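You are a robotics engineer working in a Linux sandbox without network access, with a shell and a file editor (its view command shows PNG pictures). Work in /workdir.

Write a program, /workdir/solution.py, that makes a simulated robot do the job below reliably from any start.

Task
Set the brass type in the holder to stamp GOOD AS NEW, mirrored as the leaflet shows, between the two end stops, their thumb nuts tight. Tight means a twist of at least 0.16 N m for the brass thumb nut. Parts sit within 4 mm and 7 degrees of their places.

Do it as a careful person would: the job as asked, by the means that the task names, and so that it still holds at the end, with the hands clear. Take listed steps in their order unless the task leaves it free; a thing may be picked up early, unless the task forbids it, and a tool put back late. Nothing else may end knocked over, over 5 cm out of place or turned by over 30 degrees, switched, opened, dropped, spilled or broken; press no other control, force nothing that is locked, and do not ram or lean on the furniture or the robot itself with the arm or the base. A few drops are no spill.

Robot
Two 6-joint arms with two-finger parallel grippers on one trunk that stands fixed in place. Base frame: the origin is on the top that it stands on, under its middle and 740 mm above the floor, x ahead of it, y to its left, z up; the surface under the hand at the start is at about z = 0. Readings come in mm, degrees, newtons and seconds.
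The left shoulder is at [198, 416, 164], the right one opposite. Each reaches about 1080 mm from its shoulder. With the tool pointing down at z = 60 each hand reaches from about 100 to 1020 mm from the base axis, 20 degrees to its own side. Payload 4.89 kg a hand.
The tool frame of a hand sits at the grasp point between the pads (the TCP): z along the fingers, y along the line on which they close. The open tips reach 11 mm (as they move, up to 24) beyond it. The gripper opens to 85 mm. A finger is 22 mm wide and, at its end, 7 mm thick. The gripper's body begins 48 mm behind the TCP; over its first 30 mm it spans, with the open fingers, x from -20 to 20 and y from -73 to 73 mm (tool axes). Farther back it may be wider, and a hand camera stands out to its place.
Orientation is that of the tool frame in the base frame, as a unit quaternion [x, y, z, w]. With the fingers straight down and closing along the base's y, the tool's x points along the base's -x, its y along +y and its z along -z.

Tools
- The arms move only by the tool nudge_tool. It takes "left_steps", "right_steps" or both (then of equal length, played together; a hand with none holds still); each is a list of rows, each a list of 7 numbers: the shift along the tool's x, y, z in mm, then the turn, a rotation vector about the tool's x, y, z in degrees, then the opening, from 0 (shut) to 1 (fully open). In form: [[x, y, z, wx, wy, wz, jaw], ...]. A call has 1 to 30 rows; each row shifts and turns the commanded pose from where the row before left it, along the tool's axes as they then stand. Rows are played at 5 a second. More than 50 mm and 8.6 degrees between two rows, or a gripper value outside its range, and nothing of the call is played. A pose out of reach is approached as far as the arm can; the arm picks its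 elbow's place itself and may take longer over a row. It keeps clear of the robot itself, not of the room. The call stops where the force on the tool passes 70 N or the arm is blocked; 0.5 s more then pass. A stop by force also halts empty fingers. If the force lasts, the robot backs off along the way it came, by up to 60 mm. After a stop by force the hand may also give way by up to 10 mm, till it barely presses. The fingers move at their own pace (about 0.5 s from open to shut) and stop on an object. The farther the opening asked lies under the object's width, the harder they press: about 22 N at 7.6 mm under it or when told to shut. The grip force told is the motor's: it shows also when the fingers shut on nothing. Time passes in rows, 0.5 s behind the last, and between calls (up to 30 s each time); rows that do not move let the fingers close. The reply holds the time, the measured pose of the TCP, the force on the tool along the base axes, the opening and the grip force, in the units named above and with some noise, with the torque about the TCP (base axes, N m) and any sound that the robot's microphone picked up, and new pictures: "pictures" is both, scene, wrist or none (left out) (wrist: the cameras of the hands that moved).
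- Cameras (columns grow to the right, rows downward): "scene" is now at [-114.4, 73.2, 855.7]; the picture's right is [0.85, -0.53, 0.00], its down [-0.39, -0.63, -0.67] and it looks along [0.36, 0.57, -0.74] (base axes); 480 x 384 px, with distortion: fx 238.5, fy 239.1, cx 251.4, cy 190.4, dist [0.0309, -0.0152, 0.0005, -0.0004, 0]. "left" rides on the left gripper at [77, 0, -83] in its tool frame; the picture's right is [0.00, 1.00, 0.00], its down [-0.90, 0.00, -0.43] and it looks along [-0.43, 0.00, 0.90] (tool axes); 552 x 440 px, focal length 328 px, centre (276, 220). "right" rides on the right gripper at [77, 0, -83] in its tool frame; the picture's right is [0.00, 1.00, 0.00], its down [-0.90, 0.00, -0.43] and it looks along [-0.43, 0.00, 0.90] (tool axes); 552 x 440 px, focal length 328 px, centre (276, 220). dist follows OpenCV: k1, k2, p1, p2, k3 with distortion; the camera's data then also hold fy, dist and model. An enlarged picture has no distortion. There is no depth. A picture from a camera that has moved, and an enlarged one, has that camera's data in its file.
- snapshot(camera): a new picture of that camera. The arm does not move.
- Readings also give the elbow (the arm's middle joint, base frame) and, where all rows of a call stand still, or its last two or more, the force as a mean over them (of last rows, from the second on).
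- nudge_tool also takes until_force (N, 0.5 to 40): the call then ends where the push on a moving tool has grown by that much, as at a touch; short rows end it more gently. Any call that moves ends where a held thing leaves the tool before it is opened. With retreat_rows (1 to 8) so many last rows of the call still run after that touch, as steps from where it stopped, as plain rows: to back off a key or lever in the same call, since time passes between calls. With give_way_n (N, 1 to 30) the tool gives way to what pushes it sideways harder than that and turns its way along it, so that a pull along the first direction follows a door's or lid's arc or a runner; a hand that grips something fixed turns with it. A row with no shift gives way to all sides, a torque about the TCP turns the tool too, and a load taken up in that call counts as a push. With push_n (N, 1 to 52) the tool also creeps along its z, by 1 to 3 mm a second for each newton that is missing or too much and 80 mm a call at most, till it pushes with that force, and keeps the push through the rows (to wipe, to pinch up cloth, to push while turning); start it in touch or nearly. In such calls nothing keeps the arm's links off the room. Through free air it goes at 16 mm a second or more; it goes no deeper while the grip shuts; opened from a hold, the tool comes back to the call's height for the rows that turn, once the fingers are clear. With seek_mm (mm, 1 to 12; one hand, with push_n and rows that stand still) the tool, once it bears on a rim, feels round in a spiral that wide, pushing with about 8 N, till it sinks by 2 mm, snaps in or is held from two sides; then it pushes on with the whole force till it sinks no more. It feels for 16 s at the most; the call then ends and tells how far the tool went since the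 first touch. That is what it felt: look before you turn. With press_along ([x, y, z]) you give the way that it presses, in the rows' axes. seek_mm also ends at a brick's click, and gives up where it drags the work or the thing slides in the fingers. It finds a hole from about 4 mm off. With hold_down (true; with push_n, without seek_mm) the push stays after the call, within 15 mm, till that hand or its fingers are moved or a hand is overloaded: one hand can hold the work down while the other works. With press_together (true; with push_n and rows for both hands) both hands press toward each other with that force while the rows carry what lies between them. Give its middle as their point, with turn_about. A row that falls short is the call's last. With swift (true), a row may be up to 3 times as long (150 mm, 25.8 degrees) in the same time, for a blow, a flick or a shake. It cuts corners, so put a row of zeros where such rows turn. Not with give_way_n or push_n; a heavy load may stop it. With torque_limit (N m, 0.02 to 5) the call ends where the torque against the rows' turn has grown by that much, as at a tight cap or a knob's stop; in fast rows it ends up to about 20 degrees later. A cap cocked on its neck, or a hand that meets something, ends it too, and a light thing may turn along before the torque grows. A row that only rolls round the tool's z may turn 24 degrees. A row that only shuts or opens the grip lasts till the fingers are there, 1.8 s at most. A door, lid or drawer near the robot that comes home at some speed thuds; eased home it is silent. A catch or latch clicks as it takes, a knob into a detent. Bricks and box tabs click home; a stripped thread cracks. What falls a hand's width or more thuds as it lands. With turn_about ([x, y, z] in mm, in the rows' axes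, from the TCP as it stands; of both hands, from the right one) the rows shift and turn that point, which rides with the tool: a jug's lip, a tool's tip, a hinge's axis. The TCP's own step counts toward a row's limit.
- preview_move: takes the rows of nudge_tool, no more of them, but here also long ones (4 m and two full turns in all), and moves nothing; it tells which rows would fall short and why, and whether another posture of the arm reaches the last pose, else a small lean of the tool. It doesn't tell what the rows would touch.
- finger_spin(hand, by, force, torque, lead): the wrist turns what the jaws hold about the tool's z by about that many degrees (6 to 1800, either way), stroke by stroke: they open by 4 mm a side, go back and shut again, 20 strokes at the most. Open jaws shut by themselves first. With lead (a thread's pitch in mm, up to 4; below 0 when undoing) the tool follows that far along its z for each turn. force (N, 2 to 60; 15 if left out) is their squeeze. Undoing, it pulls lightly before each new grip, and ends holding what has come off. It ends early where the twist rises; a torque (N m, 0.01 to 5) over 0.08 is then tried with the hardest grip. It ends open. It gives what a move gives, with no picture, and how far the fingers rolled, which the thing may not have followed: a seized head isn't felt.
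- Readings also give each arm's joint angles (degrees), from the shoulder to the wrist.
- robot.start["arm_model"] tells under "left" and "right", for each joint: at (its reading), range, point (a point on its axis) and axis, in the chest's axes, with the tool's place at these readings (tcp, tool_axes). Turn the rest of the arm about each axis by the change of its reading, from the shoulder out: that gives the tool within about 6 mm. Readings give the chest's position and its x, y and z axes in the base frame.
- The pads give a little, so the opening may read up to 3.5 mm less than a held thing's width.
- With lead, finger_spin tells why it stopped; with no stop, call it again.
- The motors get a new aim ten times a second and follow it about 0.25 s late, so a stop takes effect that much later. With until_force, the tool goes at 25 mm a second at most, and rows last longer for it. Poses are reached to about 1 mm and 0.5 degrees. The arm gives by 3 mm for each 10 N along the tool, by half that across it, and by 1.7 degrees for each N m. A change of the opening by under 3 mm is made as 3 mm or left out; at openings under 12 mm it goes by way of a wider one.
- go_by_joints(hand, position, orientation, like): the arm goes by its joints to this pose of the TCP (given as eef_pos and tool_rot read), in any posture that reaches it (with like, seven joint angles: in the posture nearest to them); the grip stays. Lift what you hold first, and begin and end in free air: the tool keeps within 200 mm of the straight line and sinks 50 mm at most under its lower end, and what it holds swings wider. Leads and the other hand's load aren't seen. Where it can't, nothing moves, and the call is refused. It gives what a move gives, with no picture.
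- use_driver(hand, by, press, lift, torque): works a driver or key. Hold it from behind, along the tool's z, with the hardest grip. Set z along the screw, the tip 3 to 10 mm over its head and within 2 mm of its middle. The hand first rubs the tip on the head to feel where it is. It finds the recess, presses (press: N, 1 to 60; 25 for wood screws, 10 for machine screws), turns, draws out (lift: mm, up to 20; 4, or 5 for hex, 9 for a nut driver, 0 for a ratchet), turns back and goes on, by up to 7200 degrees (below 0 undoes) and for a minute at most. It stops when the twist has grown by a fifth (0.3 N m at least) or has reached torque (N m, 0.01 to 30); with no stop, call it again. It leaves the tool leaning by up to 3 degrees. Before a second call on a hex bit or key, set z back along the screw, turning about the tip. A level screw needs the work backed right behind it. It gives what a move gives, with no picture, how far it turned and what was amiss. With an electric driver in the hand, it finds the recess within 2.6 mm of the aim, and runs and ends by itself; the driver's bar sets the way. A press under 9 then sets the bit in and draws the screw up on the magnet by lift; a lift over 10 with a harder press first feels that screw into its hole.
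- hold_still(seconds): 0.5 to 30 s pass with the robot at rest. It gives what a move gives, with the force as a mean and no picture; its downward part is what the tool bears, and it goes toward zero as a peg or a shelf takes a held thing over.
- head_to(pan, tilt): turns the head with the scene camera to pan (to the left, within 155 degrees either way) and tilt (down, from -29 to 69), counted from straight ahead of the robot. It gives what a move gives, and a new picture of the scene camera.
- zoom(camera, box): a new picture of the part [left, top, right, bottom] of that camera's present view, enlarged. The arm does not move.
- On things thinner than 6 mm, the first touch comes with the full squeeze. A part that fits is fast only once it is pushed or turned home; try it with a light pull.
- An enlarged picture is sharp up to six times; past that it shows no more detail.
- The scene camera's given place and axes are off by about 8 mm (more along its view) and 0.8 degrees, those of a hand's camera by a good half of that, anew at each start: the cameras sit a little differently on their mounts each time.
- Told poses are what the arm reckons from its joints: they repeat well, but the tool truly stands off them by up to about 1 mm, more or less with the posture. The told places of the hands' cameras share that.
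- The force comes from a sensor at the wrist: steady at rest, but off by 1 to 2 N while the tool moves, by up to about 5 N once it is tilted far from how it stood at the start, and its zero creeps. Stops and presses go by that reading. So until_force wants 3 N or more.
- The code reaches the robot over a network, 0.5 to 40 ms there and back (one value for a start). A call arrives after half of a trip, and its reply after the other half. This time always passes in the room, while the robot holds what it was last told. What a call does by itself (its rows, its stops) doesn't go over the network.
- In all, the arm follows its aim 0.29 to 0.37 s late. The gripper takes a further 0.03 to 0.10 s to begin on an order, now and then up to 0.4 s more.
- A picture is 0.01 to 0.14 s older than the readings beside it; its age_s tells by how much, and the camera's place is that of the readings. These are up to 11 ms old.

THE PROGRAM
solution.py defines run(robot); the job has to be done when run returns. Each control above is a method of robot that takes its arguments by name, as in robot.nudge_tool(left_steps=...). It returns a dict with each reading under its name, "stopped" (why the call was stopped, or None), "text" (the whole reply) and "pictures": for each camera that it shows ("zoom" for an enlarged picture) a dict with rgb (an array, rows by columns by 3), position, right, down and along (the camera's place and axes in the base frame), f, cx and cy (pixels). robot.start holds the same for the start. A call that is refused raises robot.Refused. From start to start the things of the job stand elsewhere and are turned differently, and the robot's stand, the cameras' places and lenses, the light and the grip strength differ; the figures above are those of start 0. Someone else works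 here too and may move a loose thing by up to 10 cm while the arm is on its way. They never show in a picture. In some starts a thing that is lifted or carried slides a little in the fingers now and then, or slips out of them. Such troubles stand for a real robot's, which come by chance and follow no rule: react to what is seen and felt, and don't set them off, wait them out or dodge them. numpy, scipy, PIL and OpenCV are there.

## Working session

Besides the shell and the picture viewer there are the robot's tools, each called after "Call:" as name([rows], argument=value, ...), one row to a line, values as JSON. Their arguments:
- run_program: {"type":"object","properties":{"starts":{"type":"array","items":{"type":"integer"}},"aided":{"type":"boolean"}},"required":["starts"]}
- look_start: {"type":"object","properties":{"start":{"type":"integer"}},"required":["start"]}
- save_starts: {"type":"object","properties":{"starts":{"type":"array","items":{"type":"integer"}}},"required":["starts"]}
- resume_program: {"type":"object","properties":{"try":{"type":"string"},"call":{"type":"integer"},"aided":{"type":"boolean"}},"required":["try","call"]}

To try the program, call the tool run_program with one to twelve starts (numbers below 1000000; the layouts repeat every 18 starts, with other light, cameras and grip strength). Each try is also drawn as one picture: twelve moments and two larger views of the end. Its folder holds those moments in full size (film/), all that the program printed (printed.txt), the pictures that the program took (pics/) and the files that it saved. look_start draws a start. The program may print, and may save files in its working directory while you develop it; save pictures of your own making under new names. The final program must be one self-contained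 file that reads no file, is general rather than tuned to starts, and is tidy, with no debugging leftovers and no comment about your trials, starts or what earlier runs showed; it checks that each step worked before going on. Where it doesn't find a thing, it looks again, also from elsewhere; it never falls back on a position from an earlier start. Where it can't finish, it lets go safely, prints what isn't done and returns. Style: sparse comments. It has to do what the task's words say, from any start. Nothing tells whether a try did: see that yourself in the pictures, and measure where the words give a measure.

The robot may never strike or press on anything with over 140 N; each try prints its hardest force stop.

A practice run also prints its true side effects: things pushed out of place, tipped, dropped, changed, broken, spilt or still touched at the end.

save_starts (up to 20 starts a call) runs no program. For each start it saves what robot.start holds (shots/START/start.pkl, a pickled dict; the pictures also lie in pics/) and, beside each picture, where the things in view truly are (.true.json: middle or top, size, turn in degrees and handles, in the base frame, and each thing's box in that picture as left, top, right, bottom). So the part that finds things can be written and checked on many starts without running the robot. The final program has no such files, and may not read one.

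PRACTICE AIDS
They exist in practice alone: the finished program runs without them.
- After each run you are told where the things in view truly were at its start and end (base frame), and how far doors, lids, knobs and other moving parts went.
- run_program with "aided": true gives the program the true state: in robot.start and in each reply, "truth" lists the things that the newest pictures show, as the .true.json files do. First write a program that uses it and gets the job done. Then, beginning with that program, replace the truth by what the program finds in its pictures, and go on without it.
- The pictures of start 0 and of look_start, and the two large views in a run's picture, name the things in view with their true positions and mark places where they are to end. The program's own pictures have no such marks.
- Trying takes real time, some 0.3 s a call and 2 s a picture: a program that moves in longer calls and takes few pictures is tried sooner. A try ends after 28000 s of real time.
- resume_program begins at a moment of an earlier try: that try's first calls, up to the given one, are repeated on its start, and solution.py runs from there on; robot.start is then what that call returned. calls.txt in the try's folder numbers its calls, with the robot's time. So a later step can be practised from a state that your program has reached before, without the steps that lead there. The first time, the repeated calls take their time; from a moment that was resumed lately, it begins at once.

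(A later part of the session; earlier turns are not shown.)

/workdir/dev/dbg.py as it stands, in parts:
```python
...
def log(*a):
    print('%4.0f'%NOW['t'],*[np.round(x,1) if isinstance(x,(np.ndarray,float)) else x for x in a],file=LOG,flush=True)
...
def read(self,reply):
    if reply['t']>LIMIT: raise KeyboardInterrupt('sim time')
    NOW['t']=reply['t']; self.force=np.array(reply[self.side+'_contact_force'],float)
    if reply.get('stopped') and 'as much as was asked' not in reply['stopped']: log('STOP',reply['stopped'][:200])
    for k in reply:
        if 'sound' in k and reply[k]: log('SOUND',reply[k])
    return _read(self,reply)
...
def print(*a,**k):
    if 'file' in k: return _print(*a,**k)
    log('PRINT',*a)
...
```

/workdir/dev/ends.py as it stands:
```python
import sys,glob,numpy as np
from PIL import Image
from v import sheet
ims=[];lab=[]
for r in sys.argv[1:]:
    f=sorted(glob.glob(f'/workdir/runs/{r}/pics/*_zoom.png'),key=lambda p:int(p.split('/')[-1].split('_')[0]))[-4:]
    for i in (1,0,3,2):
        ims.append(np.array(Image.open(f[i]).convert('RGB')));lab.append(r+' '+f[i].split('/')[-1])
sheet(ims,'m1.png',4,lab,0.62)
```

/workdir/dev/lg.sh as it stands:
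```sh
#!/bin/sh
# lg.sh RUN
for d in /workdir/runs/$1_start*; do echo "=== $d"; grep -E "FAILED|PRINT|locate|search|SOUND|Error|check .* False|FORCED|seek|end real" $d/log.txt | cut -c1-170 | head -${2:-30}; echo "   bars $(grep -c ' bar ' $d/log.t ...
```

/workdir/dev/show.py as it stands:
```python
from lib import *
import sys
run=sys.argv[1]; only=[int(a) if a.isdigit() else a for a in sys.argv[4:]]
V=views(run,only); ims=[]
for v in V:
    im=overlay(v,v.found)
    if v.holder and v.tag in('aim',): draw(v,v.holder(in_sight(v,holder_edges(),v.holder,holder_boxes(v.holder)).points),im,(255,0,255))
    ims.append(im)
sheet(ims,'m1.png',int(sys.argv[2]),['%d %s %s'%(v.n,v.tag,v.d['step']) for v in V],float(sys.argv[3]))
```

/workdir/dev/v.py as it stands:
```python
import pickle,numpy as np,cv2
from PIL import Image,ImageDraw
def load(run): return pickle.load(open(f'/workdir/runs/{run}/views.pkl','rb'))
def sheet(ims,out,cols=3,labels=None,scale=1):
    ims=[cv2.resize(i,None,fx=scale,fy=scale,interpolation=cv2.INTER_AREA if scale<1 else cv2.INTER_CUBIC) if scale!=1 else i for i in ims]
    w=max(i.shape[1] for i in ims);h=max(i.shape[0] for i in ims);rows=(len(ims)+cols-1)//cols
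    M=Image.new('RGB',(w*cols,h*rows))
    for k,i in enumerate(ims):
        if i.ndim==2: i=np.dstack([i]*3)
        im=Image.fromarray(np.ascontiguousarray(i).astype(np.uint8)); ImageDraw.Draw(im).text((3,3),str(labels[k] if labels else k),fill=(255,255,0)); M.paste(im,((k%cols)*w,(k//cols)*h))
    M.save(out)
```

Call:
run_program(starts=[136,138,139,142,143,144])

```text
start 136: the program ran to its end; ended at 1178 s after 726 calls; force stops 0; side effects: none; picture: runs/037_start136/film.png
truly, at the start (base frame, mm): letter g type middle [250.0, 355.0, 20.0], turned -79.0 degrees; letter o type middle [234.0, -186.0, 20.0], turned -165.0 degrees; letter o type middle [273.0, 427.0, 20.0], turned -149.0 degrees; letter d type middle [294.0, -133.0, 20.0], turned -91.0 degrees; blank type space middle [317.0, 180.0, 6.0], turned 24.0 degrees; letter a type middle [186.0, 397.0, 20.0], turned -79.0 degrees; letter s type middle [344.0, -212.0, 20.0], turned -39.0 degrees; blank type space middle [433.0, -231.0, 18.0], turned -128.0 degrees; letter n type middle [197.0, 345.0, 20.0], turned -79.0 degrees; letter e type middle [307.0, -193.0, 20.0], turned -96.0 degrees; letter w type middle [239.0, 408.0, 20.0], turned -79.0 degrees; black end stop middle [452.0, 82.0, 6.0], turned -82.0 degrees; black end stop middle [350.0, 251.0, 6.0], turned 105.0 degrees; brass thumb nut middle [363.0, 185.0, 6.0], turned -108.0 degrees; brass thumb nut middle [337.0, 54.0, 6.0], turned 30.0 degrees; leaflet middle [578.0, 52.0, 133.0], turned -90.0 degrees
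truly, at the end (base frame, mm): letter g type middle [259.0, 14.0, 34.0], turned -90.0 degrees; letter o type middle [259.0, 54.0, 34.0], turned -90.0 degrees; letter o type middle [259.0, 34.0, 34.0], turned -90.0 degrees; letter d type middle [259.0, 73.0, 34.0], turned -90.0 degrees; blank type space middle [259.0, 88.0, 32.0], turned -90.0 degrees; letter a type middle [259.0, 103.0, 34.0], turned -90.0 degrees; letter s type middle [259.0, 118.0, 34.0], turned -90.0 degrees; blank type space middle [259.0, 131.0, 32.0], turned -90.0 degrees; letter n type middle [259.0, 145.0, 34.0], turned -90.0 degrees; letter e type middle [259.0, 161.0, 34.0], turned -90.0 degrees; letter w type middle [259.0, 180.0, 34.0], turned -90.0 degrees; black end stop middle [259.0, 220.0, 27.0], turned 90.0 degrees; black end stop middle [259.0, -20.0, 28.0], turned -90.0 degrees; brass thumb nut middle [259.0, -33.0, 38.0], turned -20.0 degrees; brass thumb nut middle [259.0, 233.0, 38.0], turned 88.0 degrees; letter m type middle [259.0, -134.0, 20.0], turned -96.0 degrees

start 138: the program ran to its end; ended at 919 s after 537 calls; force stops 0; side effects: none; picture: runs/037_start138/film.png
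truly, at the start (base frame, mm): letter g type middle [298.0, 370.0, 20.0], turned -82.0 degrees; letter o type middle [249.0, -176.0, 20.0], turned -83.0 degrees; letter o type middle [344.0, 431.0, 20.0], turned -82.0 degrees; letter d type middle [296.0, -116.0, 20.0], turned -83.0 degrees; letter s type middle [356.0, -164.0, 20.0], turned -83.0 degrees; blank type space middle [337.0, -252.0, 10.0], turned 143.0 degrees; letter n type middle [244.0, 363.0, 20.0], turned -82.0 degrees; letter e type middle [286.0, -156.0, 20.0], turned -178.0 degrees; letter w type middle [290.0, 423.0, 20.0], turned -82.0 degrees; black end stop middle [420.0, 4.0, 6.0], turned 1.0 degrees; black end stop middle [395.0, 219.0, 6.0], turned -177.0 degrees; brass thumb nut middle [423.0, 103.0, 6.0], turned -83.0 degrees; brass thumb nut middle [388.0, 150.0, 6.0], turned 100.0 degrees; leaflet middle [590.0, 92.0, 133.0], turned -95.0 degrees; letter l type middle [403.0, -104.0, 20.0], turned -83.0 degrees; type board middle [326.0, -140.0, 6.0], turned -83.0 degrees
truly, at the end (base frame, mm): letter g type middle [309.0, 14.0, 34.0], turned -90.0 degrees; letter o type middle [309.0, 34.0, 34.0], turned -90.0 degrees; letter o type middle [309.0, 54.0, 34.0], turned 90.0 degrees; letter d type middle [309.0, 73.0, 34.0], turned -90.0 degrees; blank type space middle [309.0, 88.0, 32.0], turned -90.0 degrees; letter a type middle [309.0, 103.0, 34.0], turned -90.0 degrees; letter s type middle [309.0, 118.0, 34.0], turned -90.0 degrees; blank type space middle [309.0, 131.0, 32.0], turned 90.0 degrees; letter n type middle [309.0, 145.0, 34.0], turned -90.0 degrees; letter e type middle [309.0, 161.0, 34.0], turned -90.0 degrees; letter w type middle [309.0, 180.0, 34.0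], turned -90.0 degrees; black end stop middle [309.0, -20.0, 28.0], turned -90.0 degrees; black end stop middle [309.0, 221.0, 28.0], turned 90.0 degrees; brass thumb nut middle [309.0, -33.0, 38.0], turned -35.0 degrees; brass thumb nut middle [309.0, 233.0, 38.0], turned 180.0 degrees; letter l type middle [403.0, -104.0, 20.0], turned -83.0 degrees

start 139: the program ran to its end; ended at 1063 s after 752 calls; force stops 0; side effects: none; picture: runs/037_start139/film.png
truly, at the start (base frame, mm): letter g type middle [268.0, 343.0, 20.0], turned -1.0 degrees; letter o type middle [224.0, -176.0, 20.0], turned -99.0 degrees; letter o type middle [303.0, 394.0, 20.0], turned 29.0 degrees; letter d type middle [287.0, -131.0, 20.0], turned -99.0 degrees; letter s type middle [331.0, -193.0, 20.0], turned -99.0 degrees; letter n type middle [221.0, 342.0, 20.0], turned -93.0 degrees; letter e type middle [278.0, -184.0, 20.0], turned -99.0 degrees; letter w type middle [251.0, 405.0, 20.0], turned -84.0 degrees; black end stop middle [341.0, 8.0, 6.0], turned 176.0 degrees; black end stop middle [422.0, 172.0, 6.0], turned -176.0 degrees; brass thumb nut middle [331.0, 171.0, 6.0], turned -68.0 degrees; brass thumb nut middle [369.0, 91.0, 6.0], turned -8.0 degrees; leaflet middle [576.0, 69.0, 133.0], turned -88.0 degrees; letter i type middle [311.0, 357.0, 20.0], turned -84.0 degrees; type board middle [281.0, 381.0, 6.0], turned -84.0 degrees; black rubber heel tip middle [409.0, -379.0, 5.0], turned -90.0 degrees
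truly, at the end (base frame, mm): letter g type middle [259.0, 14.0, 34.0], turned -90.0 degrees; letter o type middle [259.0, 34.0, 34.0], turned -90.0 degrees; letter o type middle [259.0, 54.0, 34.0], turned 90.0 degrees; letter d type middle [259.0, 73.0, 34.0], turned -89.0 degrees; blank type space middle [259.0, 88.0, 32.0], turned -89.0 degrees; letter a type middle [259.0, 104.0, 34.0], turned -90.0 degrees; letter s type middle [259.0, 119.0, 34.0], turned -90.0 degrees; blank type space middle [259.0, 132.0, 32.0], turned 90.0 degrees; letter n type middle [259.0, 146.0, 34.0], turned -90.0 degrees; letter e type middle [259.0, 162.0, 34.0], turned -90.0 degrees; letter w type middle [259.0, 181.0, 34.0], turned -90.0 degrees; black end stop middle [259.0, 221.0, 28.0], turned 90.0 degrees; black end stop middle [259.0, -21.0, 28.0], turned -90.0 degrees; brass thumb nut middle [259.0, -33.0, 38.0], turned 11.0 degrees; brass thumb nut middle [259.0, 233.0, 38.0], turned 47.0 degrees; letter m type middle [233.0, -122.0, 20.0], turned -99.0 degrees

start 142: the program ran to its end; ended at 1112 s after 548 calls; force stops 0; side effects: none; picture: runs/037_start142/film.png
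truly, at the start (base frame, mm): letter g type middle [165.0, 769.0, 20.0], turned -63.0 degrees; letter o type middle [266.0, 317.0, 20.0], turned -47.0 degrees; letter o type middle [188.0, 841.0, 20.0], turned -63.0 degrees; letter d type middle [312.0, 397.0, 20.0], turned 38.0 degrees; blank type space middle [411.0, 627.0, 10.0], turned 40.0 degrees; letter a type middle [92.0, 792.0, 20.0], turned -63.0 degrees; letter s type middle [363.0, 336.0, 20.0], turned -76.0 degrees; letter n type middle [117.0, 744.0, 20.0], turned -63.0 degrees; letter e type middle [311.0, 323.0, 20.0], turned -76.0 degrees; letter w type middle [140.0, 817.0, 20.0], turned -63.0 degrees; black end stop middle [417.0, 495.0, 6.0], turned -111.0 degrees; black end stop middle [369.0, 721.0, 6.0], turned 9.0 degrees; brass thumb nut middle [366.0, 567.0, 6.0], turned -77.0 degrees; leaflet middle [583.0, -40.0, 133.0], turned -90.0 degrees; letter i type middle [213.0, 793.0, 20.0], turned -63.0 degrees; type board middle [177.0, 805.0, 6.0], turned -63.0 degrees
truly, at the end (base frame, mm): letter g type middle [259.0, 514.0, 34.0], turned -90.0 degrees; letter o type middle [259.0, 555.0, 34.0], turned 90.0 degrees; letter o type middle [259.0, 534.0, 34.0], turned -90.0 degrees; letter d type middle [259.0, 574.0, 34.0], turned -90.0 degrees; blank type space middle [259.0, 589.0, 32.0], turned 90.0 degrees; letter a type middle [259.0, 603.0, 34.0], turned -90.0 degrees; letter s type middle [259.0, 619.0, 34.0], turned -90.0 degrees; blank type space middle [259.0, 632.0, 32.0], turned -90.0 degrees; letter w type middle [259.0, 681.0, 34.0], turned -90.0 degrees; brass thumb nut middle [259.0, 733.0, 38.0], turned -55.0 degrees; brass thumb nut middle [259.0, 467.0, 38.0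], turned -105.0 degrees; type board middle [331.0, 355.0, 6.0], turned -76.0 degrees; leaflet middle [557.0, 710.0, 133.0], turned -88.0 degrees; type board middle [177.0, 805.0, 6.0], turned -63.0 degrees; dark heel lift middle [319.0, 206.0, 5.0], turned -80.0 degrees; cracked heel lift middle [229.0, 206.0, 5.0], turned -78.0 degrees

start 143: the program ran to its end; ended at 1240 s after 600 calls; force stops 0; side effects: none; picture: runs/037_start143/film.png
truly, at the start (base frame, mm): letter g type middle [238.0, 343.0, 20.0], turned 0.0 degrees; letter o type middle [245.0, -193.0, 20.0], turned -83.0 degrees; letter o type middle [270.0, 403.0, 20.0], turned -63.0 degrees; letter d type middle [292.0, -133.0, 20.0], turned -83.0 degrees; blank type space middle [293.0, -8.0, 18.0], turned 26.0 degrees; letter s type middle [352.0, -181.0, 20.0], turned -83.0 degrees; blank type space middle [186.0, 152.0, 10.0], turned 41.0 degrees; letter n type middle [199.0, 305.0, 20.0], turned -63.0 degrees; letter e type middle [299.0, -187.0, 20.0], turned -83.0 degrees; letter w type middle [223.0, 378.0, 20.0], turned -63.0 degrees; black end stop middle [427.0, 110.0, 6.0], turned -73.0 degrees; black end stop middle [342.0, 194.0, 6.0], turned 77.0 degrees; brass thumb nut middle [331.0, 61.0, 6.0], turned -110.0 degrees; brass thumb nut middle [346.0, 109.0, 6.0], turned 112.0 degrees; leaflet middle [582.0, 143.0, 133.0], turned -89.0 degrees; letter l type middle [400.0, -120.0, 20.0], turned -83.0 degrees
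truly, at the end (base frame, mm): letter g type middle [259.0, 14.0, 34.0], turned -90.0 degrees; letter o type middle [259.0, 34.0, 34.0], turned -90.0 degrees; letter o type middle [259.0, 54.0, 34.0], turned -90.0 degrees; letter d type middle [259.0, 73.0, 34.0], turned -90.0 degrees; blank type space middle [259.0, 131.0, 32.0], turned 90.0 degrees; letter a type middle [259.0, 102.0, 34.0], turned -90.0 degrees; letter s type middle [259.0, 118.0, 34.0], turned -90.0 degrees; blank type space middle [259.0, 88.0, 32.0], turned 90.0 degrees; letter n type middle [259.0, 145.0, 34.0], turned -90.0 degrees; letter e type middle [259.0, 161.0, 34.0], turned -90.0 degrees; letter w type middle [259.0, 181.0, 34.0], turned -90.0 degrees; black end stop middle [259.0, 220.0, 27.0], turned 90.0 degrees; black end stop middle [259.0, -20.0, 28.0], turned -90.0 degrees; brass thumb nut middle [259.0, 233.0, 38.0], turned 100.0 degrees; brass thumb nut middle [259.0, -33.0, 38.0], turned -175.0 degrees; letter l type middle [400.0, -120.0, 20.0], turned -83.0 degrees

start 144: the program ran to its end; ended at 1357 s after 771 calls; force stops 0; side effects: none; picture: runs/037_start144/film.png
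truly, at the start (base frame, mm): letter g type middle [169.0, 789.0, 20.0], turned -104.0 degrees; letter o type middle [246.0, 329.0, 20.0], turned -95.0 degrees; letter o type middle [210.0, 873.0, 20.0], turned -77.0 degrees; letter d type middle [314.0, 387.0, 20.0], turned 144.0 degrees; blank type space middle [163.0, 686.0, 10.0], turned 113.0 degrees; letter a type middle [105.0, 848.0, 20.0], turned -77.0 degrees; letter s type middle [354.0, 319.0, 20.0], turned -95.0 degrees; blank type space middle [331.0, 664.0, 10.0], turned 149.0 degrees; letter n type middle [118.0, 796.0, 20.0], turned -77.0 degrees; letter e type middle [300.0, 324.0, 20.0], turned -95.0 degrees; letter w type middle [158.0, 861.0, 20.0], turned -77.0 degrees; black end stop middle [361.0, 748.0, 6.0], turned 92.0 degrees; brass thumb nut middle [367.0, 538.0, 6.0], turned -95.0 degrees; brass thumb nut middle [347.0, 619.0, 6.0], turned 45.0 degrees; leaflet middle [583.0, -40.0, 133.0], turned -90.0 degrees; black rubber heel tip middle [409.0, 121.0, 5.0], turned -90.0 degrees
truly, at the end (base frame, mm): letter g type middle [259.0, 515.0, 34.0], turned -90.0 degrees; letter o type middle [259.0, 555.0, 34.0], turned -90.0 degrees; letter o type middle [259.0, 535.0, 34.0], turned -90.0 degrees; letter d type middle [259.0, 574.0, 34.0], turned -90.0 degrees; blank type space middle [259.0, 632.0, 32.0], turned 90.0 degrees; letter a type middle [259.0, 604.0, 34.0], turned -90.0 degrees; letter s type middle [259.0, 619.0, 34.0], turned -90.0 degrees; blank type space middle [259.0, 589.0, 32.0], turned -90.0 degrees; black end stop middle [259.0, 720.0, 28.0], turned 90.0 degrees; black end stop middle [259.0, 480.0, 28.0], turned -91.0 degrees; brass thumb nut middle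 [259.0, 467.0, 38.0], turned 49.0 degrees; brass thumb nut middle [259.0, 733.0, 38.0], turned 75.0 degrees; type board middle [329.0, 348.0, 6.0], turned -95.0 degrees; leaflet middle [562.0, 693.0, 133.0], turned -80.0 degrees; dark heel lift middle [319.0, 206.0, 5.0], turned -80.0 degrees; type board middle [191.0, 841.0, 6.0], turned -77.0 degrees
```

```bash
cd /workdir/dev; cp -r src src_bak_037; ./lg.sh 037; python3 ends.py 037_start142 037_start144
```

```text
=== /workdir/runs/037_start136
  90 PRINT the stop slipped out of the fingers
  99 search stop [452.1  81.5  66.7] -> stop(449.6,81.1,4.9|0 h11 s1.00)
 439 PRINT the D slipped out of the fingers
 474 locate v76-79 [457.9 -41.7  14. ] D(458.8,-43.2,9.1|-52 h18 s0.81) tilt 90
 474 locate v76-79 [458.8 -43.2   9.1] space(457.7,-42.6,13.1|-245 h13 s0.38) tilt 88
 474 locate v76-79 [458.8 -43.2   9.1] nut(457.7,-42.4,10.6|-233 h12 s0.23) tilt 3
 474 search D [327.  -3.  65.] -> D(458.8,-43.2,9.1|-52 h18 s1.00)
 549 locate v84-87 [340.2 125.8   8.7] D(340.0,125.7,9.2|-220 h18 s0.79) tilt 90
 549 locate v84-87 [340.  125.7   9.2] space(340.9,125.4,14.0|-264 h17 s0.47) tilt 76
 549 locate v84-87 [340.  125.7   9.2] nut(340.3,125.6,12.1|70 h12 s0.23) tilt 4
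 678 PRINT the A slipped out of the fingers
 706 search A [187.2 396.7  67.6] -> A(193.9,387.9,19.5|4 h23 s1.00)
 842 locate v128-131 [ 432.7 -230.8   16.9] space(432.6,-231.1,17.5|-39 h19 s0.77) tilt 1
 842 locate v128-131 [ 432.6 -231.1   17.5] nut(432.6,-231.2,17.2|-125 h23 s0.26) tilt 87
1178 end real 971.8 160
   bars 4 detours 16
=== /workdir/runs/037_start138
 412 PRINT the space slipped out of the fingers
 455 locate v70-73 [ 304.9 -314.2   10.5] space(305.5,-313.0,10.7|44 h21 s0.74) tilt 90
 455 locate v70-73 [ 305.5 -313.    10.7] nut(306.0,-312.1,11.5|-199 h23 s0.36) tilt 89
 455 search space [ 337.3 -252.    64.4] -> space(305.5,-313.0,10.7|44 h21 s1.00)
 918 end real 816.4 117
   bars 0 detours 2
=== /workdir/runs/037_start139
  75 FAILED take the stop has been moved
  75 PRINT the stop has been moved
 433 FAILED take the fingers do not get round the A
 433 PRINT the fingers do not get round the A
 467 locate v65-68 [197.1 398.8  19.6] A(197.3,399.1,20.7|6 h23 s0.78) tilt 0
 467 locate v65-68 [197.3 399.1  20.7] space(197.7,401.4,7.1|-261 h27 s0.23) tilt 101
 467 locate v65-68 [197.3 399.1  20.7] nut(196.8,397.0,8.5|-146 h25 s0.24) tilt 63
 608 FAILED look_at the left arm fell short of [ 253. -280.  110.]: stopped in row 18 (left hand): the arm was blocked (arm near the other arm); the commanded pose is now
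 608 PRINT the left arm fell short of [ 253. -280.  110.]: stopped in row 18 (left hand): the arm was blocked (arm near the other arm); the commanded pose is now the meas
 620 FAILED look_at the left arm fell short of [ 213. -240.  110.]: stopped in row 18 (left hand): the arm was blocked (arm near the other arm); the commanded pose is now
 620 PRINT the left arm fell short of [ 213. -240.  110.]: stopped in row 18 (left hand): the arm was blocked (arm near the other arm); the commanded pose is now the meas
 660 FAILED look_at the left arm fell short of [ 251. -278.  110.]: stopped in row 17 (left hand): the arm was blocked (arm near the other arm); the commanded pose is now
 660 PRINT the left arm fell short of [ 251. -278.  110.]: stopped in row 17 (left hand): the arm was blocked (arm near the other arm); the commanded pose is now the meas
 699 locate v111-113 [ 206.2 -289.    10.4] space(210.6,-280.9,19.6|-40 h19 s0.80) tilt 0
 699 locate v111-113 [ 210.6 -280.9   19.6] nut(210.6,-280.5,19.9|-129 h23 s0.29) tilt 90
1063 end real 934.3 145
   bars 12 detours 20
=== /workdir/runs/037_start142
  97 PRINT the stop slipped out of the fingers
 118 search stop [416.4 495.3  67.7] -> stop(419.5,490.7,5.2|-28 h11 s1.00)
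 196 FAILED lower the left arm does not reach the place of the nut
 196 PRINT the left arm does not reach the place of the nut
1111 end real 919.3 115
   bars 1 detours 0
=== /workdir/runs/037_start143
 626 locate v76-79 [292.9  -8.   17. ] space(292.4,-7.8,17.7|-244 h19 s0.81) tilt 1
 626 locate v76-79 [292.4  -7.8  17.7] nut(292.5,-8.1,17.0|-154 h23 s0.34) tilt 90
 773 PRINT the stop slipped out of the fingers
 782 search stop [426.8 109.4  68.5] -> stop(419.4,110.6,4.2|6 h11 s1.00)
1105 PRINT the nut does not get tight
1240 end real 1040.9 124
   bars 0 detours 8
=== /workdir/runs/037_start144
 131 locate v38-41 [353.4 480.5   4.5] stop(350.4,484.0,6.0|-263 h12 s0.88) tilt 1
 178 locate v43-46 [364.7 747.3   4.4] stop(361.1,748.6,6.0|-178 h12 s0.89) tilt 179
 234 locate v48-51 [353.4 480.6   3.9] stop(350.4,483.9,6.0|-263 h12 s0.89) tilt 1
 287 seek [256.1 482.3  72.4]
 311 seek [255.7 481.7  73. ]
 336 seek [256.  481.   72.7]
 336 PRINT the stop does not go down into its place
 407 locate v59-62 [353.4 480.4   4.8] stop(350.3,483.8,6.0|-263 h12 s0.89) tilt 179
 458 seek [256.7 482.7  72.7]
 476 seek [260.6 478.7  51.7]
 486 FAILED take the nut has been moved
 486 PRINT the nut has been moved
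 523 locate v72-75 [447.9 499.6   7. ] nut(446.0,501.4,6.0|-0 h11 s0.97) tilt 0
 523 locate v72-75 [446.  501.4   6. ] space(446.4,500.5,6.0|-10 h16 s0.25) tilt 77
 611 seek [260.9 465.9  64.8]
 770 check v84 False nut(260.5,468.4,38.5|-0 h11 s0.13) [ 1.5 -1.3  0.   0.   0.   0. ]
 955 locate v105-108 [166.3 686.9   8.8] space(161.9,686.8,10.0|23 h19 s0.81) tilt 1
 955 locate v105-108 [161.9 686.8  10. ] nut(161.8,686.7,9.9|-67 h23 s0.37) tilt 89
1193 seek [259.3 734.2  65. ]
1357 end real 1132.4 149
   bars 2 detours 7
```

View /workdir/dev/m1.png

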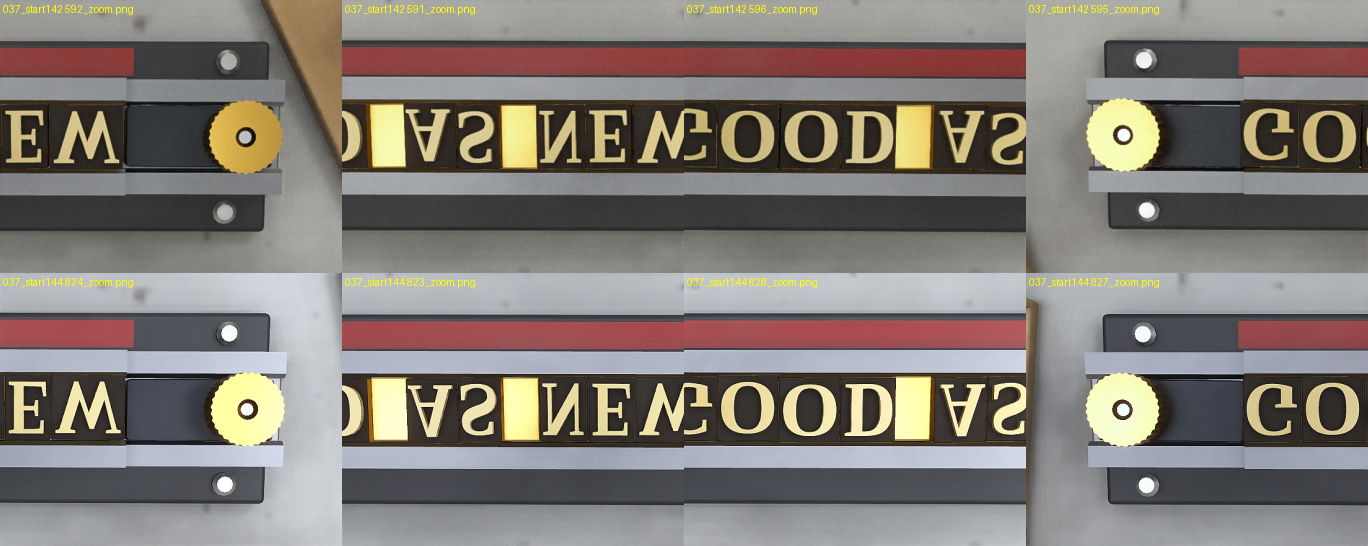

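```bash
cd /workdir/dev; head -60 ../runs/037_start144/log.txt | cut -c1-200; echo; grep -n -B12 -A14 "does not get tight" ../runs/037_start143/log.txt | cut -c1-260; grep -h mount ../runs/03[47]_start*/log.txt
```

```text
  12 parked left
  18 mount right [4.21, 0.11, 3.65, -0.46, -0.31, -0.17] 1.0
  25 parked right
  38 mount left [0.32, 2.31, -3.3, -0.19, -0.12, 0.11] 1.0
  42 holder True [259.2 603.    0. ] -0.1
  72 survey O(246.6,331.9,20.5|-6 h23 s1.12)4 S(354.2,321.4,19.7|-6 h23 s1.02)4 M(252.7,385.5,20.7|-6 h23 s1.06)4 E(301.0,326.6,20.1|-6 h23 s0.92)4 D(313.8,390.3,19.5|-126 h23 s0.94)4 stop(350.6,485.5
  72 == step 0stop
  72 plan left F (350.6,485.5,30.1|187,0.0) 33.0 -> (259.0,482.7,52.1|90,0.0) 
 131 locate v38-41 [353.4 480.5   4.5] stop(350.4,484.0,6.0|-263 h12 s0.88) tilt 1
 131 look v41 stop(350.6,485.5,4.9|-263 h11 s0.95) -> stop(350.4,484.0,6.0|-263 h12 s1.00)
 131 plan left F (350.4,484.0,30.1|187,0.0) 33.0 -> (259.0,482.7,52.1|90,0.0) 
 131 plan left F (360.7,750.1,30.1|92,0.0) 33.0 -> (259.0,482.7,52.1|270,0.0) 
 144 bar left (259.0,482.7,52.1|270,0.0)
 144 plan left F (360.7,750.1,30.1|-88,0.0) 33.0 -> (259.0,482.7,52.1|90,0.0) 
 178 locate v43-46 [364.7 747.3   4.4] stop(361.1,748.6,6.0|-178 h12 s0.89) tilt 179
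 178 look v46 stop(360.7,750.1,4.0|-178 h11 s0.86) -> stop(361.1,748.6,6.0|-178 h12 s1.00)
 178 plan left F (361.1,748.6,30.1|-88,0.0) 33.0 -> (259.0,482.7,52.1|90,0.0) 
 178 plan left F (350.4,484.0,30.1|187,0.0) 33.0 -> (259.0,482.7,52.1|90,0.0) 
 234 locate v48-51 [353.4 480.6   3.9] stop(350.4,483.9,6.0|-263 h12 s0.89) tilt 1
 234 look v51 stop(350.4,484.0,6.0|-263 h12 s1.00) -> stop(350.4,483.9,6.0|-263 h12 s1.00)
 234 plan left F (350.4,483.9,30.1|187,0.0) 33.0 -> (259.0,482.7,52.1|90,0.0) 
 234 plan left F (361.1,748.6,30.1|-88,0.0) 33.0 -> (259.0,482.7,52.1|90,0.0) 
 250 look v52 stop(361.1,748.6,6.0|-178 h12 s1.00) -> stop(364.7,747.2,4.9|-178 h12 s0.84)
 250 plan left F (364.7,747.2,30.1|-88,0.0) 33.0 -> (259.0,482.7,52.1|90,0.0) 
 256 took v53 20.7 [ 0.3 -0.  24.2] s0.92 [-0.3  0.1 -0.9]
 265 held [ 0.4  0.1 25.4] s0.91 [ 0.1 -0.  -0.3 -0.  -0.   0.1]
 265 holder v54 [259.2 603.    0. ] -0.1 share 0.52 [ 2.3 -2.7 -0.2  0.1]
 270 lower 19.6 [-0.2  0.6 19.6] [-0.1  0.4  0.6]
 287 seek [256.1 482.3  72.4]
 290 held [-0.   0.2 26.1] s0.88 [ 0.1 -0.1 -0.3 -0.  -0.   0. ]
 290 holder v55 [259.2 603.    0. ] -0.1 share 0.60 [ 2.3 -2.5 -0.2  0. ]
 294 lower 19.3 [ 0.3  0.3 19.3] [-0.3  0.   0.5]
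 311 seek [255.7 481.7  73. ]
 314 held [-0.2  0.2 26.4] s0.90 [ 0.1 -0.  -0.3 -0.  -0.   0.1]
 314 holder v56 [259.2 603.    0. ] -0.1 share 0.59 [ 2.4 -2.6 -0.1  0. ]
 319 lower 18.9 [-0.2 -0.  18.9] [-0.1  0.7  0.9]
 336 seek [256.  481.   72.7]
 336 PRINT the stop does not go down into its place
 354 released (390.1,653.2,30.0|-90,1.1)
 356 plan left F (350.4,483.9,30.1|187,0.0) 33.0 -> (259.0,482.7,52.1|90,0.0) 
 407 locate v59-62 [353.4 480.4   4.8] stop(350.3,483.8,6.0|-263 h12 s0.89) tilt 179
 407 look v62 stop(350.4,483.9,6.0|-263 h12 s1.00) -> stop(350.3,483.8,6.0|-263 h12 s1.00)
 407 plan left F (350.3,483.8,30.1|187,0.0) 33.0 -> (259.0,482.7,52.1|90,0.0) 
 407 plan left F (389.9,652.9,30.1|-90,0.0) 33.0 -> (259.0,482.7,52.1|90,0.0) 
 421 look v63 stop(389.9,652.9,5.5|-180 h11 s1.00) -> stop(390.4,652.2,4.8|-180 h11 s0.83)
 421 plan left F (390.4,652.2,30.1|-90,0.0) 33.0 -> (259.0,482.7,52.1|90,0.0) 
 427 took v64 20.7 [-0.   0.  24.2] s0.87 [-0.5 -0.1 -0.9]
 436 held [-0.4  0.1 25.8] s0.91 [ 0.   0.  -0.1 -0.  -0.  -0.1]
 436 holder v65 [259.2 603.    0. ] -0.1 share 0.56 [ 2.2 -2.8 -0.2  0. ]
 441 lower 19.4 [ 0.8  0.5 19.4] [-0.1  0.5  0.7]
 458 seek [256.7 482.7  72.7]
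 461 held [-0.4  0.2 25.8] s0.83 [-0.1 -0.5 -0.3 -0.  -0.   1.5]
 461 holder v66 [259.2 603.    0. ] -0.1 share 0.58 [ 2.3 -2.6 -0.2  0.1]
 466 lower 19.3 [ 0.3 -0.2 19.3] [ 0.   0.4 -0.3]
 476 STOP stopped in row 3 (left hand): it sank and bears again, or is held from two sides; the commanded pose is now the measured one
 476 seek [260.6 478.7  51.7]
 478 released (260.6,478.7,51.6|90,-0.8)
 480 check v67 True stop(260.7,483.3,27.6|0 h11 s0.38) [1.8 0.6 0.1 0.  0.  0.3]
 480 == step 1nut
 482 plan left F (368.6,535.8,26.8|180,0.0) 35.3 -> (258.9,469.7,59.8|270,0.0) 

172- 814 lower -1.0 [ 0.4  0.4 -1. ] [0.2 0.1 1.3]
173- 816 released (259.5,220.8,53.1|270,0.6)
174- 819 check v112 True stop(259.1,220.1,27.1|-180 h11 s0.60) [ 0.1 -0.3 -0.4 -0.  -0.  -0.5]
175- 819 == step 14nut
176- 820 plan right  (331.7,61.0,26.8|198,0.0) 35.3 -> (259.3,233.0,59.8|-90,0.0) 
177- 824 look v113 nut(331.7,61.0,5.6|-12 h11 s0.95) -> nut(330.9,61.3,6.7|-240 h11 s0.91)
178- 824 plan right  (330.9,61.3,26.8|210,0.0) 35.3 -> (259.3,233.0,59.8|-90,0.0) 
179- 829 took v114 22.4 [ 0.7  0.  21.5] s0.88 [-0.  -0.1  0.4]
180- 834 held [ 1.  -0.1 20.5] s0.92 [ 0.3 -0.1 -1.   0.  -1.3 -0. ]
181- 834 holder v115 [259.2 100.1   0. ] 0.0 share 0.85 [ 0.1  0.   0.1 -0. ]
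182- 838 lower 2.6 [-0.1 -0.2  2.6] [-0.2 -2.2 -0.1]
183-1105 check v116 True nut(259.3,232.7,39.3|0 h11 s0.91) [ 0.1 -0.7  0.8 -0.  -0.  -0. ]
184:1105 PRINT the nut does not get tight
185-1105 plan right  (259.2,233.4,58.8|-90,0.0) 35.3 -> (259.3,233.0,59.8|-90,0.0) 
186-1106 look v117 nut(259.2,233.4,38.5|0 h11 s1.00) -> nut(259.2,233.1,38.8|0 h11 s1.00)
187-1106 plan right  (259.2,233.1,58.8|-90,0.0) 35.3 -> (259.3,233.0,59.8|-90,0.0) 
188-1113 took v118 23.2 [-0.4  0.  21.1] s0.72 [-0.2  1.3  0.1]
189-1230 STOP the twist at the wrist rose to the torque asked for
190-1234 check v119 True nut(259.3,232.8,39.4|0 h11 s0.86) [ 0.1 -0.5  0.9  0.   0.  -0. ]
191-1238 holder v120 [259.4 100.1   0. ] 0.0 share 1.00 [ 0.2 -0.  -0.   0. ]
192-1238 check v120 True A(259.9,102.2,33.5|-0 h23 s0.87) [ 0.5 -1.2 -0.   0.   0.  -0.3]
193-1238 check v120 True S(259.9,117.7,33.7|-0 h23 s0.86) [ 0.4 -1.4  0.2 -0.  -0.  -0.5]
194-1238 check v120 True N(259.3,144.8,33.6|-0 h23 s0.91) [-0.1 -1.6  0.1  0.   0.  -0.4]
195-1238 check v120 True E(259.4,160.9,33.5|0 h23 s0.96) [-0.  -1.2 -0.  -0.  -0.   0.1]
196-1238 holder v121 [259.5 100.    0. ] 0.0 share 0.94 [ 0.  -0.1 -0.1 -0. ]
197-1238 check v121 True W(259.1,180.6,33.2|0 h23 s1.04) [-0.3 -1.  -0.3  0.  -0.  -0. ]
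198-1238 check v121 True nut(259.3,233.0,39.5|0 h11 s0.95) [-0.  -0.3  1.  -0.  -0.  -0. ]
  21 mount right [-0.94, 5.76, 0.01, -0.28, -0.03, 0.48] 1.0
  61 mount left [-3.42, 3.21, 6.86, -0.05, 0.22, 0.2] 1.0
  20 mount right [0.4, -0.15, 0.93, 0.21, -0.4, -0.17] 1.0
  63 mount left [-3.7, 0.76, 7.76, 0.13, -0.32, 0.02] 1.0
  20 mount right [-1.96, -4.35, -7.39, -0.15, -0.03, 0.24] 1.0
  62 mount left [0.42, 3.07, -10.49, -0.13, -0.16, 0.09] 1.0
  20 mount right [-0.53, -1.81, -2.02, -0.16, -0.09, 0.16] 1.0
  64 mount left [-0.93, -4.7, -3.28, 0.29, 0.0, 0.13] 1.0
  21 mount right [1.17, -5.33, -9.28, 0.26, 0.22, 0.34] 1.0
  62 mount left [0.57, -1.5, -3.33, -0.06, -0.17, -0.5] 1.0
  18 mount right [-0.93, 1.89, 6.44, 0.1, -0.04, -0.19] 0.9
  24 mount right [-0.98, 1.95, 6.53, 0.12, -0.0, -0.19] 1.0
  44 mount left [3.18, 1.99, -1.18, 0.01, 0.22, 0.21] 1.0
  18 mount right [0.87, -1.47, -10.96, -0.03, 0.27, 0.45] 1.0
  37 mount left [2.5, -1.21, -2.7, -0.26, -0.05, 0.04] 1.0
  21 mount right [0.4, -0.15, 0.93, 0.21, -0.39, -0.16] 1.0
  68 mount left [-3.69, 0.79, 7.8, 0.14, -0.32, 0.02] 1.0
  20 mount right [-0.53, -1.81, -2.02, -0.16, -0.09, 0.16] 1.0
  66 mount left [-0.93, -4.71, -3.31, 0.29, -0.0, 0.13] 1.0
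  20 mount right [1.17, -5.33, -9.28, 0.26, 0.22, 0.34] 1.0
  63 mount left [0.54, -1.5, -3.33, -0.06, -0.16, -0.51] 1.0
  18 mount right [-4.02, 1.66, 7.32, -0.47, -0.46, -0.06] 0.9
  37 mount left [4.4, 2.31, -5.68, 0.06, -0.16, -0.21] 1.0
  21 mount right [-3.8, -2.36, -5.09, 0.18, -0.05, 0.09] 1.0
  71 mount left [-0.53, -0.1, -1.92, -0.21, -0.07, 0.53] 1.0
  18 mount right [4.21, 0.11, 3.65, -0.46, -0.31, -0.17] 1.0
  38 mount left [0.32, 2.31, -3.3, -0.19, -0.12, 0.11] 1.0
```

```bash
cd /workdir/dev; python3 - <<'E'
import glob,re
out=[]
for f in sorted(glob.glob('../runs/0[23]*_start*/log.txt')):
    step=''
    L=open(f).read().splitlines()
    for i,l in enumerate(L):
        if '== step' in l: step=l.split()[-1]
        if 'nut' in step and ' lower ' in l and 'FAILED' not in l:
            t=float(l.split()[0]); nx=L[i+1]
            out.append((float(l.split()[2]),f[8:20],round(float(nx.split()[0])-t),nx[5:40]))
out.sort()
print(len(out)); print([o[0] for o in out])
for o in out:
    if o[0]>1.2: print(o)
E
grep -n "finger_spin" ../runs/037_start143/calls.txt | cut -c1-400; python3 show.py 037_start144 3 1 54 55 66
```

```text
91
[-4.6, -4.5, -4.4, -4.4, -4.3, -4.3, -4.2, -3.9, -1.0, -0.1, 0.1, 0.3, 0.4, 0.8, 0.8, 1.0, 1.0, 1.0, 1.0, 1.1, 1.1, 1.1, 1.1, 1.1, 1.1, 1.2, 1.2, 1.2, 1.2, 1.2, 1.2, 1.2, 1.2, 1.2, 1.3, 1.3, 1.3, 1.3, 1.3, 1.3, 1.3, 1.3, 1.4, 1.4, 1.4, 1.4, 1.4, 1.4, 1.4, 1.4, 1.4, 1.5, 1.5, 1.5, 1.5, 1.5, 1.5, 1.6, 1.6, 1.6, 1.6, 1.6, 1.6, 1.6, 1.6, 1.6, 1.6, 1.7, 1.7, 1.9, 1.9, 2.1, 2.4, 2.6, 3.6, 3.9, 3.9, 4.0, 4.1, 4.1, 4.1, 4.2, 4.3, 4.4, 4.4, 4.5, 4.6, 4.9, 5.2, 5.3, 5.7]
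(1.3, '022_start21/', 149, 'STOP the twist at the wrist rose to')
(1.3, '022_start45/', 212, 'STOP the twist at the wrist rose to')
(1.3, '024_start104', 163, 'STOP the twist at the wrist rose to')
(1.3, '024_start104', 197, 'STOP the twist at the wrist rose to')
(1.3, '024_start105', 148, 'STOP the twist at the wrist rose to')
(1.3, '027_start108', 195, 'STOP the twist at the wrist rose to')
(1.3, '034_start140', 155, 'STOP the twist at the wrist rose to')
(1.3, '034_start141', 190, 'STOP the twist at the wrist rose to')
(1.4, '022_start45/', 149, 'STOP the twist at the wrist rose to')
(1.4, '023_start32/', 200, 'STOP the twist at the wrist rose to')
(1.4, '023_start33/', 261, 'STOP the twist at the wrist rose to')
(1.4, '024_start103', 147, 'STOP the twist at the wrist rose to')
(1.4, '024_start103', 156, 'STOP the twist at the wrist rose to')
(1.4, '026_start107', 160, 'STOP the twist at the wrist rose to')
(1.4, '027_start116', 142, 'STOP the twist at the wrist rose to')
(1.4, '033_start134', 146, 'STOP the twist at the wrist rose to')
(1.4, '037_start139', 156, 'STOP the twist at the wrist rose to')
(1.5, '026_start107', 163, 'STOP the twist at the wrist rose to')
(1.5, '026_start109', 145, 'STOP the twist at the wrist rose to')
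(1.5, '026_start110', 150, 'STOP the twist at the wrist rose to')
(1.5, '026_start111', 141, 'STOP the twist at the wrist rose to')
(1.5, '037_start138', 148, 'STOP the twist at the wrist rose to')
(1.5, '037_start139', 138, 'STOP the twist at the wrist rose to')
(1.6, '022_start49/', 51, 'STOP the grip shut on nothing')
(1.6, '026_start109', 146, 'STOP the twist at the wrist rose to')
(1.6, '026_start110', 177, 'STOP the twist at the wrist rose to')
(1.6, '027_start113', 154, 'STOP the twist at the wrist rose to')
(1.6, '027_start114', 152, 'STOP the twist at the wrist rose to')
(1.6, '027_start115', 146, 'STOP the twist at the wrist rose to')
(1.6, '027_start116', 158, 'STOP the twist at the wrist rose to')
(1.6, '027_start117', 138, 'STOP the twist at the wrist rose to')
(1.6, '034_start139', 163, 'STOP the twist at the wrist rose to')
(1.6, '037_start143', 190, 'STOP the twist at the wrist rose to')
(1.7, '024_start100', 147, 'STOP the twist at the wrist rose to')
(1.7, '026_start112', 270, 'STOP the twist at the wrist rose to')
(1.9, '022_start21/', 155, 'STOP the twist at the wrist rose to')
(1.9, '027_start114', 139, 'STOP the twist at the wrist rose to')
(2.1, '022_start49/', 139, 'STOP the twist at the wrist rose to')
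(2.4, '026_start111', 137, 'STOP the twist at the wrist rose to')
(2.6, '037_start143', 267, 'check v116 True nut(259.3,232.7,39.')
(3.6, '023_start39/', 7, 'STOP stopped in row 3 (right hand):')
(3.9, '023_start32/', 4, 'STOP stopped in row 3 (left hand): ')
(3.9, '027_start113', 18, 'seek [309.1 -33.   64.9]')
(4.0, '023_start54/', 11, 'STOP stopped in row 3 (left hand): ')
(4.1, '023_start33/', 9, 'STOP stopped in row 3 (left hand): ')
(4.1, '023_start54/', 8, 'STOP stopped in row 3 (left hand): ')
(4.1, '023_start54/', 10, 'STOP stopped in row 3 (left hand): ')
(4.2, '027_start108', 8, 'STOP stopped in row 3 (left hand): ')
(4.3, '034_start138', 6, 'STOP stopped in row 3 (left hand): ')
(4.4, '022_start45/', 6, 'STOP stopped in row 3 (left hand): ')
(4.4, '024_start100', 5, 'STOP stopped in row 3 (right hand):')
(4.5, '037_start144', 6, 'STOP stopped in row 3 (left hand): ')
(4.6, '024_start101', 4, 'STOP stopped in row 3 (right hand):')
(4.9, '024_start101', 7, 'STOP stopped in row 3 (left hand): ')
(5.2, '037_start144', 8, 'STOP stopped in row 3 (left hand): ')
(5.3, '023_start32/', 4, 'STOP stopped in row 3 (left hand): ')
(5.7, '034_start137', 8, 'STOP stopped in row 3 (left hand): ')
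117:117 191.6 s finger_spin
118:118 251.1 s finger_spin
119:119 317.9 s finger_spin
565:565 900.9 s finger_spin
566:566 961.0 s finger_spin
567:567 1030.5 s finger_spin
568:568 1094.3 s finger_spin
586:586 1172.1 s finger_spin
587:587 1229.6 s finger_spin
```

View /workdir/dev/m1.png

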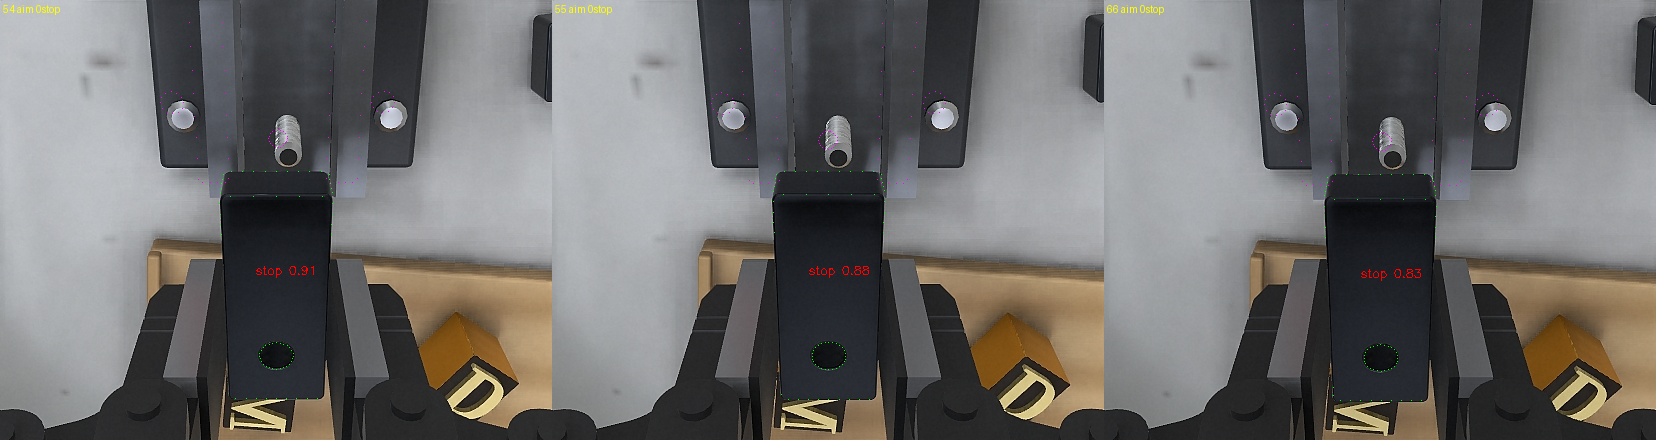

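```bash
cd /workdir/dev; cat lib.py | head -70; grep -h "holder v" ../runs/02[4-7]_start*/log.txt ../runs/03[347]_start*/log.txt | python3 -c "
import sys,re
r=[]
for l in sys.stdin:
    s=float(l.split('share')[1].split()[0]); r.append((s,l.strip()))
r.sort(); print(len(r))
for s,l in r:
    if s<=0.72: print(l)
"; grep -l "share 0.[3-6]" ../runs/02[4-7]_start*/log.txt ../runs/03[347]_start*/log.txt
```

```text
import glob,pickle,json
exec(''.join(open(f).read() for f in sorted(glob.glob('/workdir/dev/src/*.py'))))
from v import sheet
class FakeArm:
    def __init__(s,side='left'): s.side=side; s.mount_error=np.zeros(6); s.white=np.ones(3,np.float32); s.width=85
def views(run,only=None):
    V=pickle.load(open(glob.glob(f'/workdir/runs/{run}*/views.pkl')[0],'rb')); out=[]
    for i,v in enumerate(V):
        if only and not (v['tag'] in only or i in only): continue
        if 'jpg' in v: v['rgb']=cv2.imdecode(v['jpg'],1)
        a=FakeArm(v['side']); a.width=v['w']; a.mount_error=v['mount']; a.white=v['white']; a.pose=Pose(v['position'],np.column_stack([v[k] for k in('right','down','along')]))*MOUNT.inv(); w=View(v,a); w.d=v; w.tag=v['tag']; w.n=i; out.append(w)
        w.holder=Pose(*v['holder']) if 'holder' in v else None
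        w.found=[Part(k,Pose(p,R),s) for k,p,R,s in v.get('found',[])]; w.expected=[Part(k,Pose(p,R),s) for k,p,R,s in v.get('expected',[])]
    return out
def draw(view,P,im=None,col=(0,255,0),k=1):
    im=cv2.resize(view.raw,None,fx=k,fy=k,interpolation=cv2.INTER_CUBIC) if im is None else im
    for u in (view.project(P)+.5)*k:
        if abs(u).max()<5000: cv2.circle(im,(int(u[0]),int(u[1])),1 if k>1 else 0,col,-1)
    return im

def overlay(v,parts,k=1):
    im=cv2.resize(v.raw,None,fx=k,fy=k,interpolation=cv2.INTER_CUBIC)
    for p in parts:
        draw(v,p.pose(p.edges(v).points),im,k=k); u=(v.project(p.pose.p)*k).astype(int)
        cv2.putText(im,'%s %.2f'%(p.kind,p.score),(int(u[0])-20,int(u[1])-15),0,.4,(255,0,0),1)
    return im
def desc(p): return '%s(%.0f,%.0f,%.1f|%.0f h%.0f s%.2f)'%(p.kind,*p.pose.p,p.pose.yaw,p.height,p.score)
587
265 holder v54 [259.2 603.    0. ] -0.1 share 0.52 [ 2.3 -2.7 -0.2  0.1]
436 holder v65 [259.2 603.    0. ] -0.1 share 0.56 [ 2.2 -2.8 -0.2  0. ]
461 holder v66 [259.2 603.    0. ] -0.1 share 0.58 [ 2.3 -2.6 -0.2  0.1]
314 holder v56 [259.2 603.    0. ] -0.1 share 0.59 [ 2.4 -2.6 -0.1  0. ]
290 holder v55 [259.2 603.    0. ] -0.1 share 0.60 [ 2.3 -2.5 -0.2  0. ]
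598 holder v83 [259.2 603.    0. ] -0.1 share 0.61 [ 2.3 -2.8 -0.2  0. ]
572 holder v86 [308.8  94.8   0. ] -0.2 share 0.63 [-0.2 -4.5 -0.1 -0. ]
592 holder v90 [308.7  95.6   0. ] -0.1 share 0.65 [-0.   0.8 -0.1  0. ]
368 holder v45 [258.9 100.3   0. ] 0.0 share 0.70 [-0.  -0.   0.3  0. ]
614 holder v89 [258.9 100.3   0. ] 0.0 share 0.71 [-0.1  0.2  0.2 -0. ]
../runs/024_start102/log.txt
../runs/037_start144/log.txt
```

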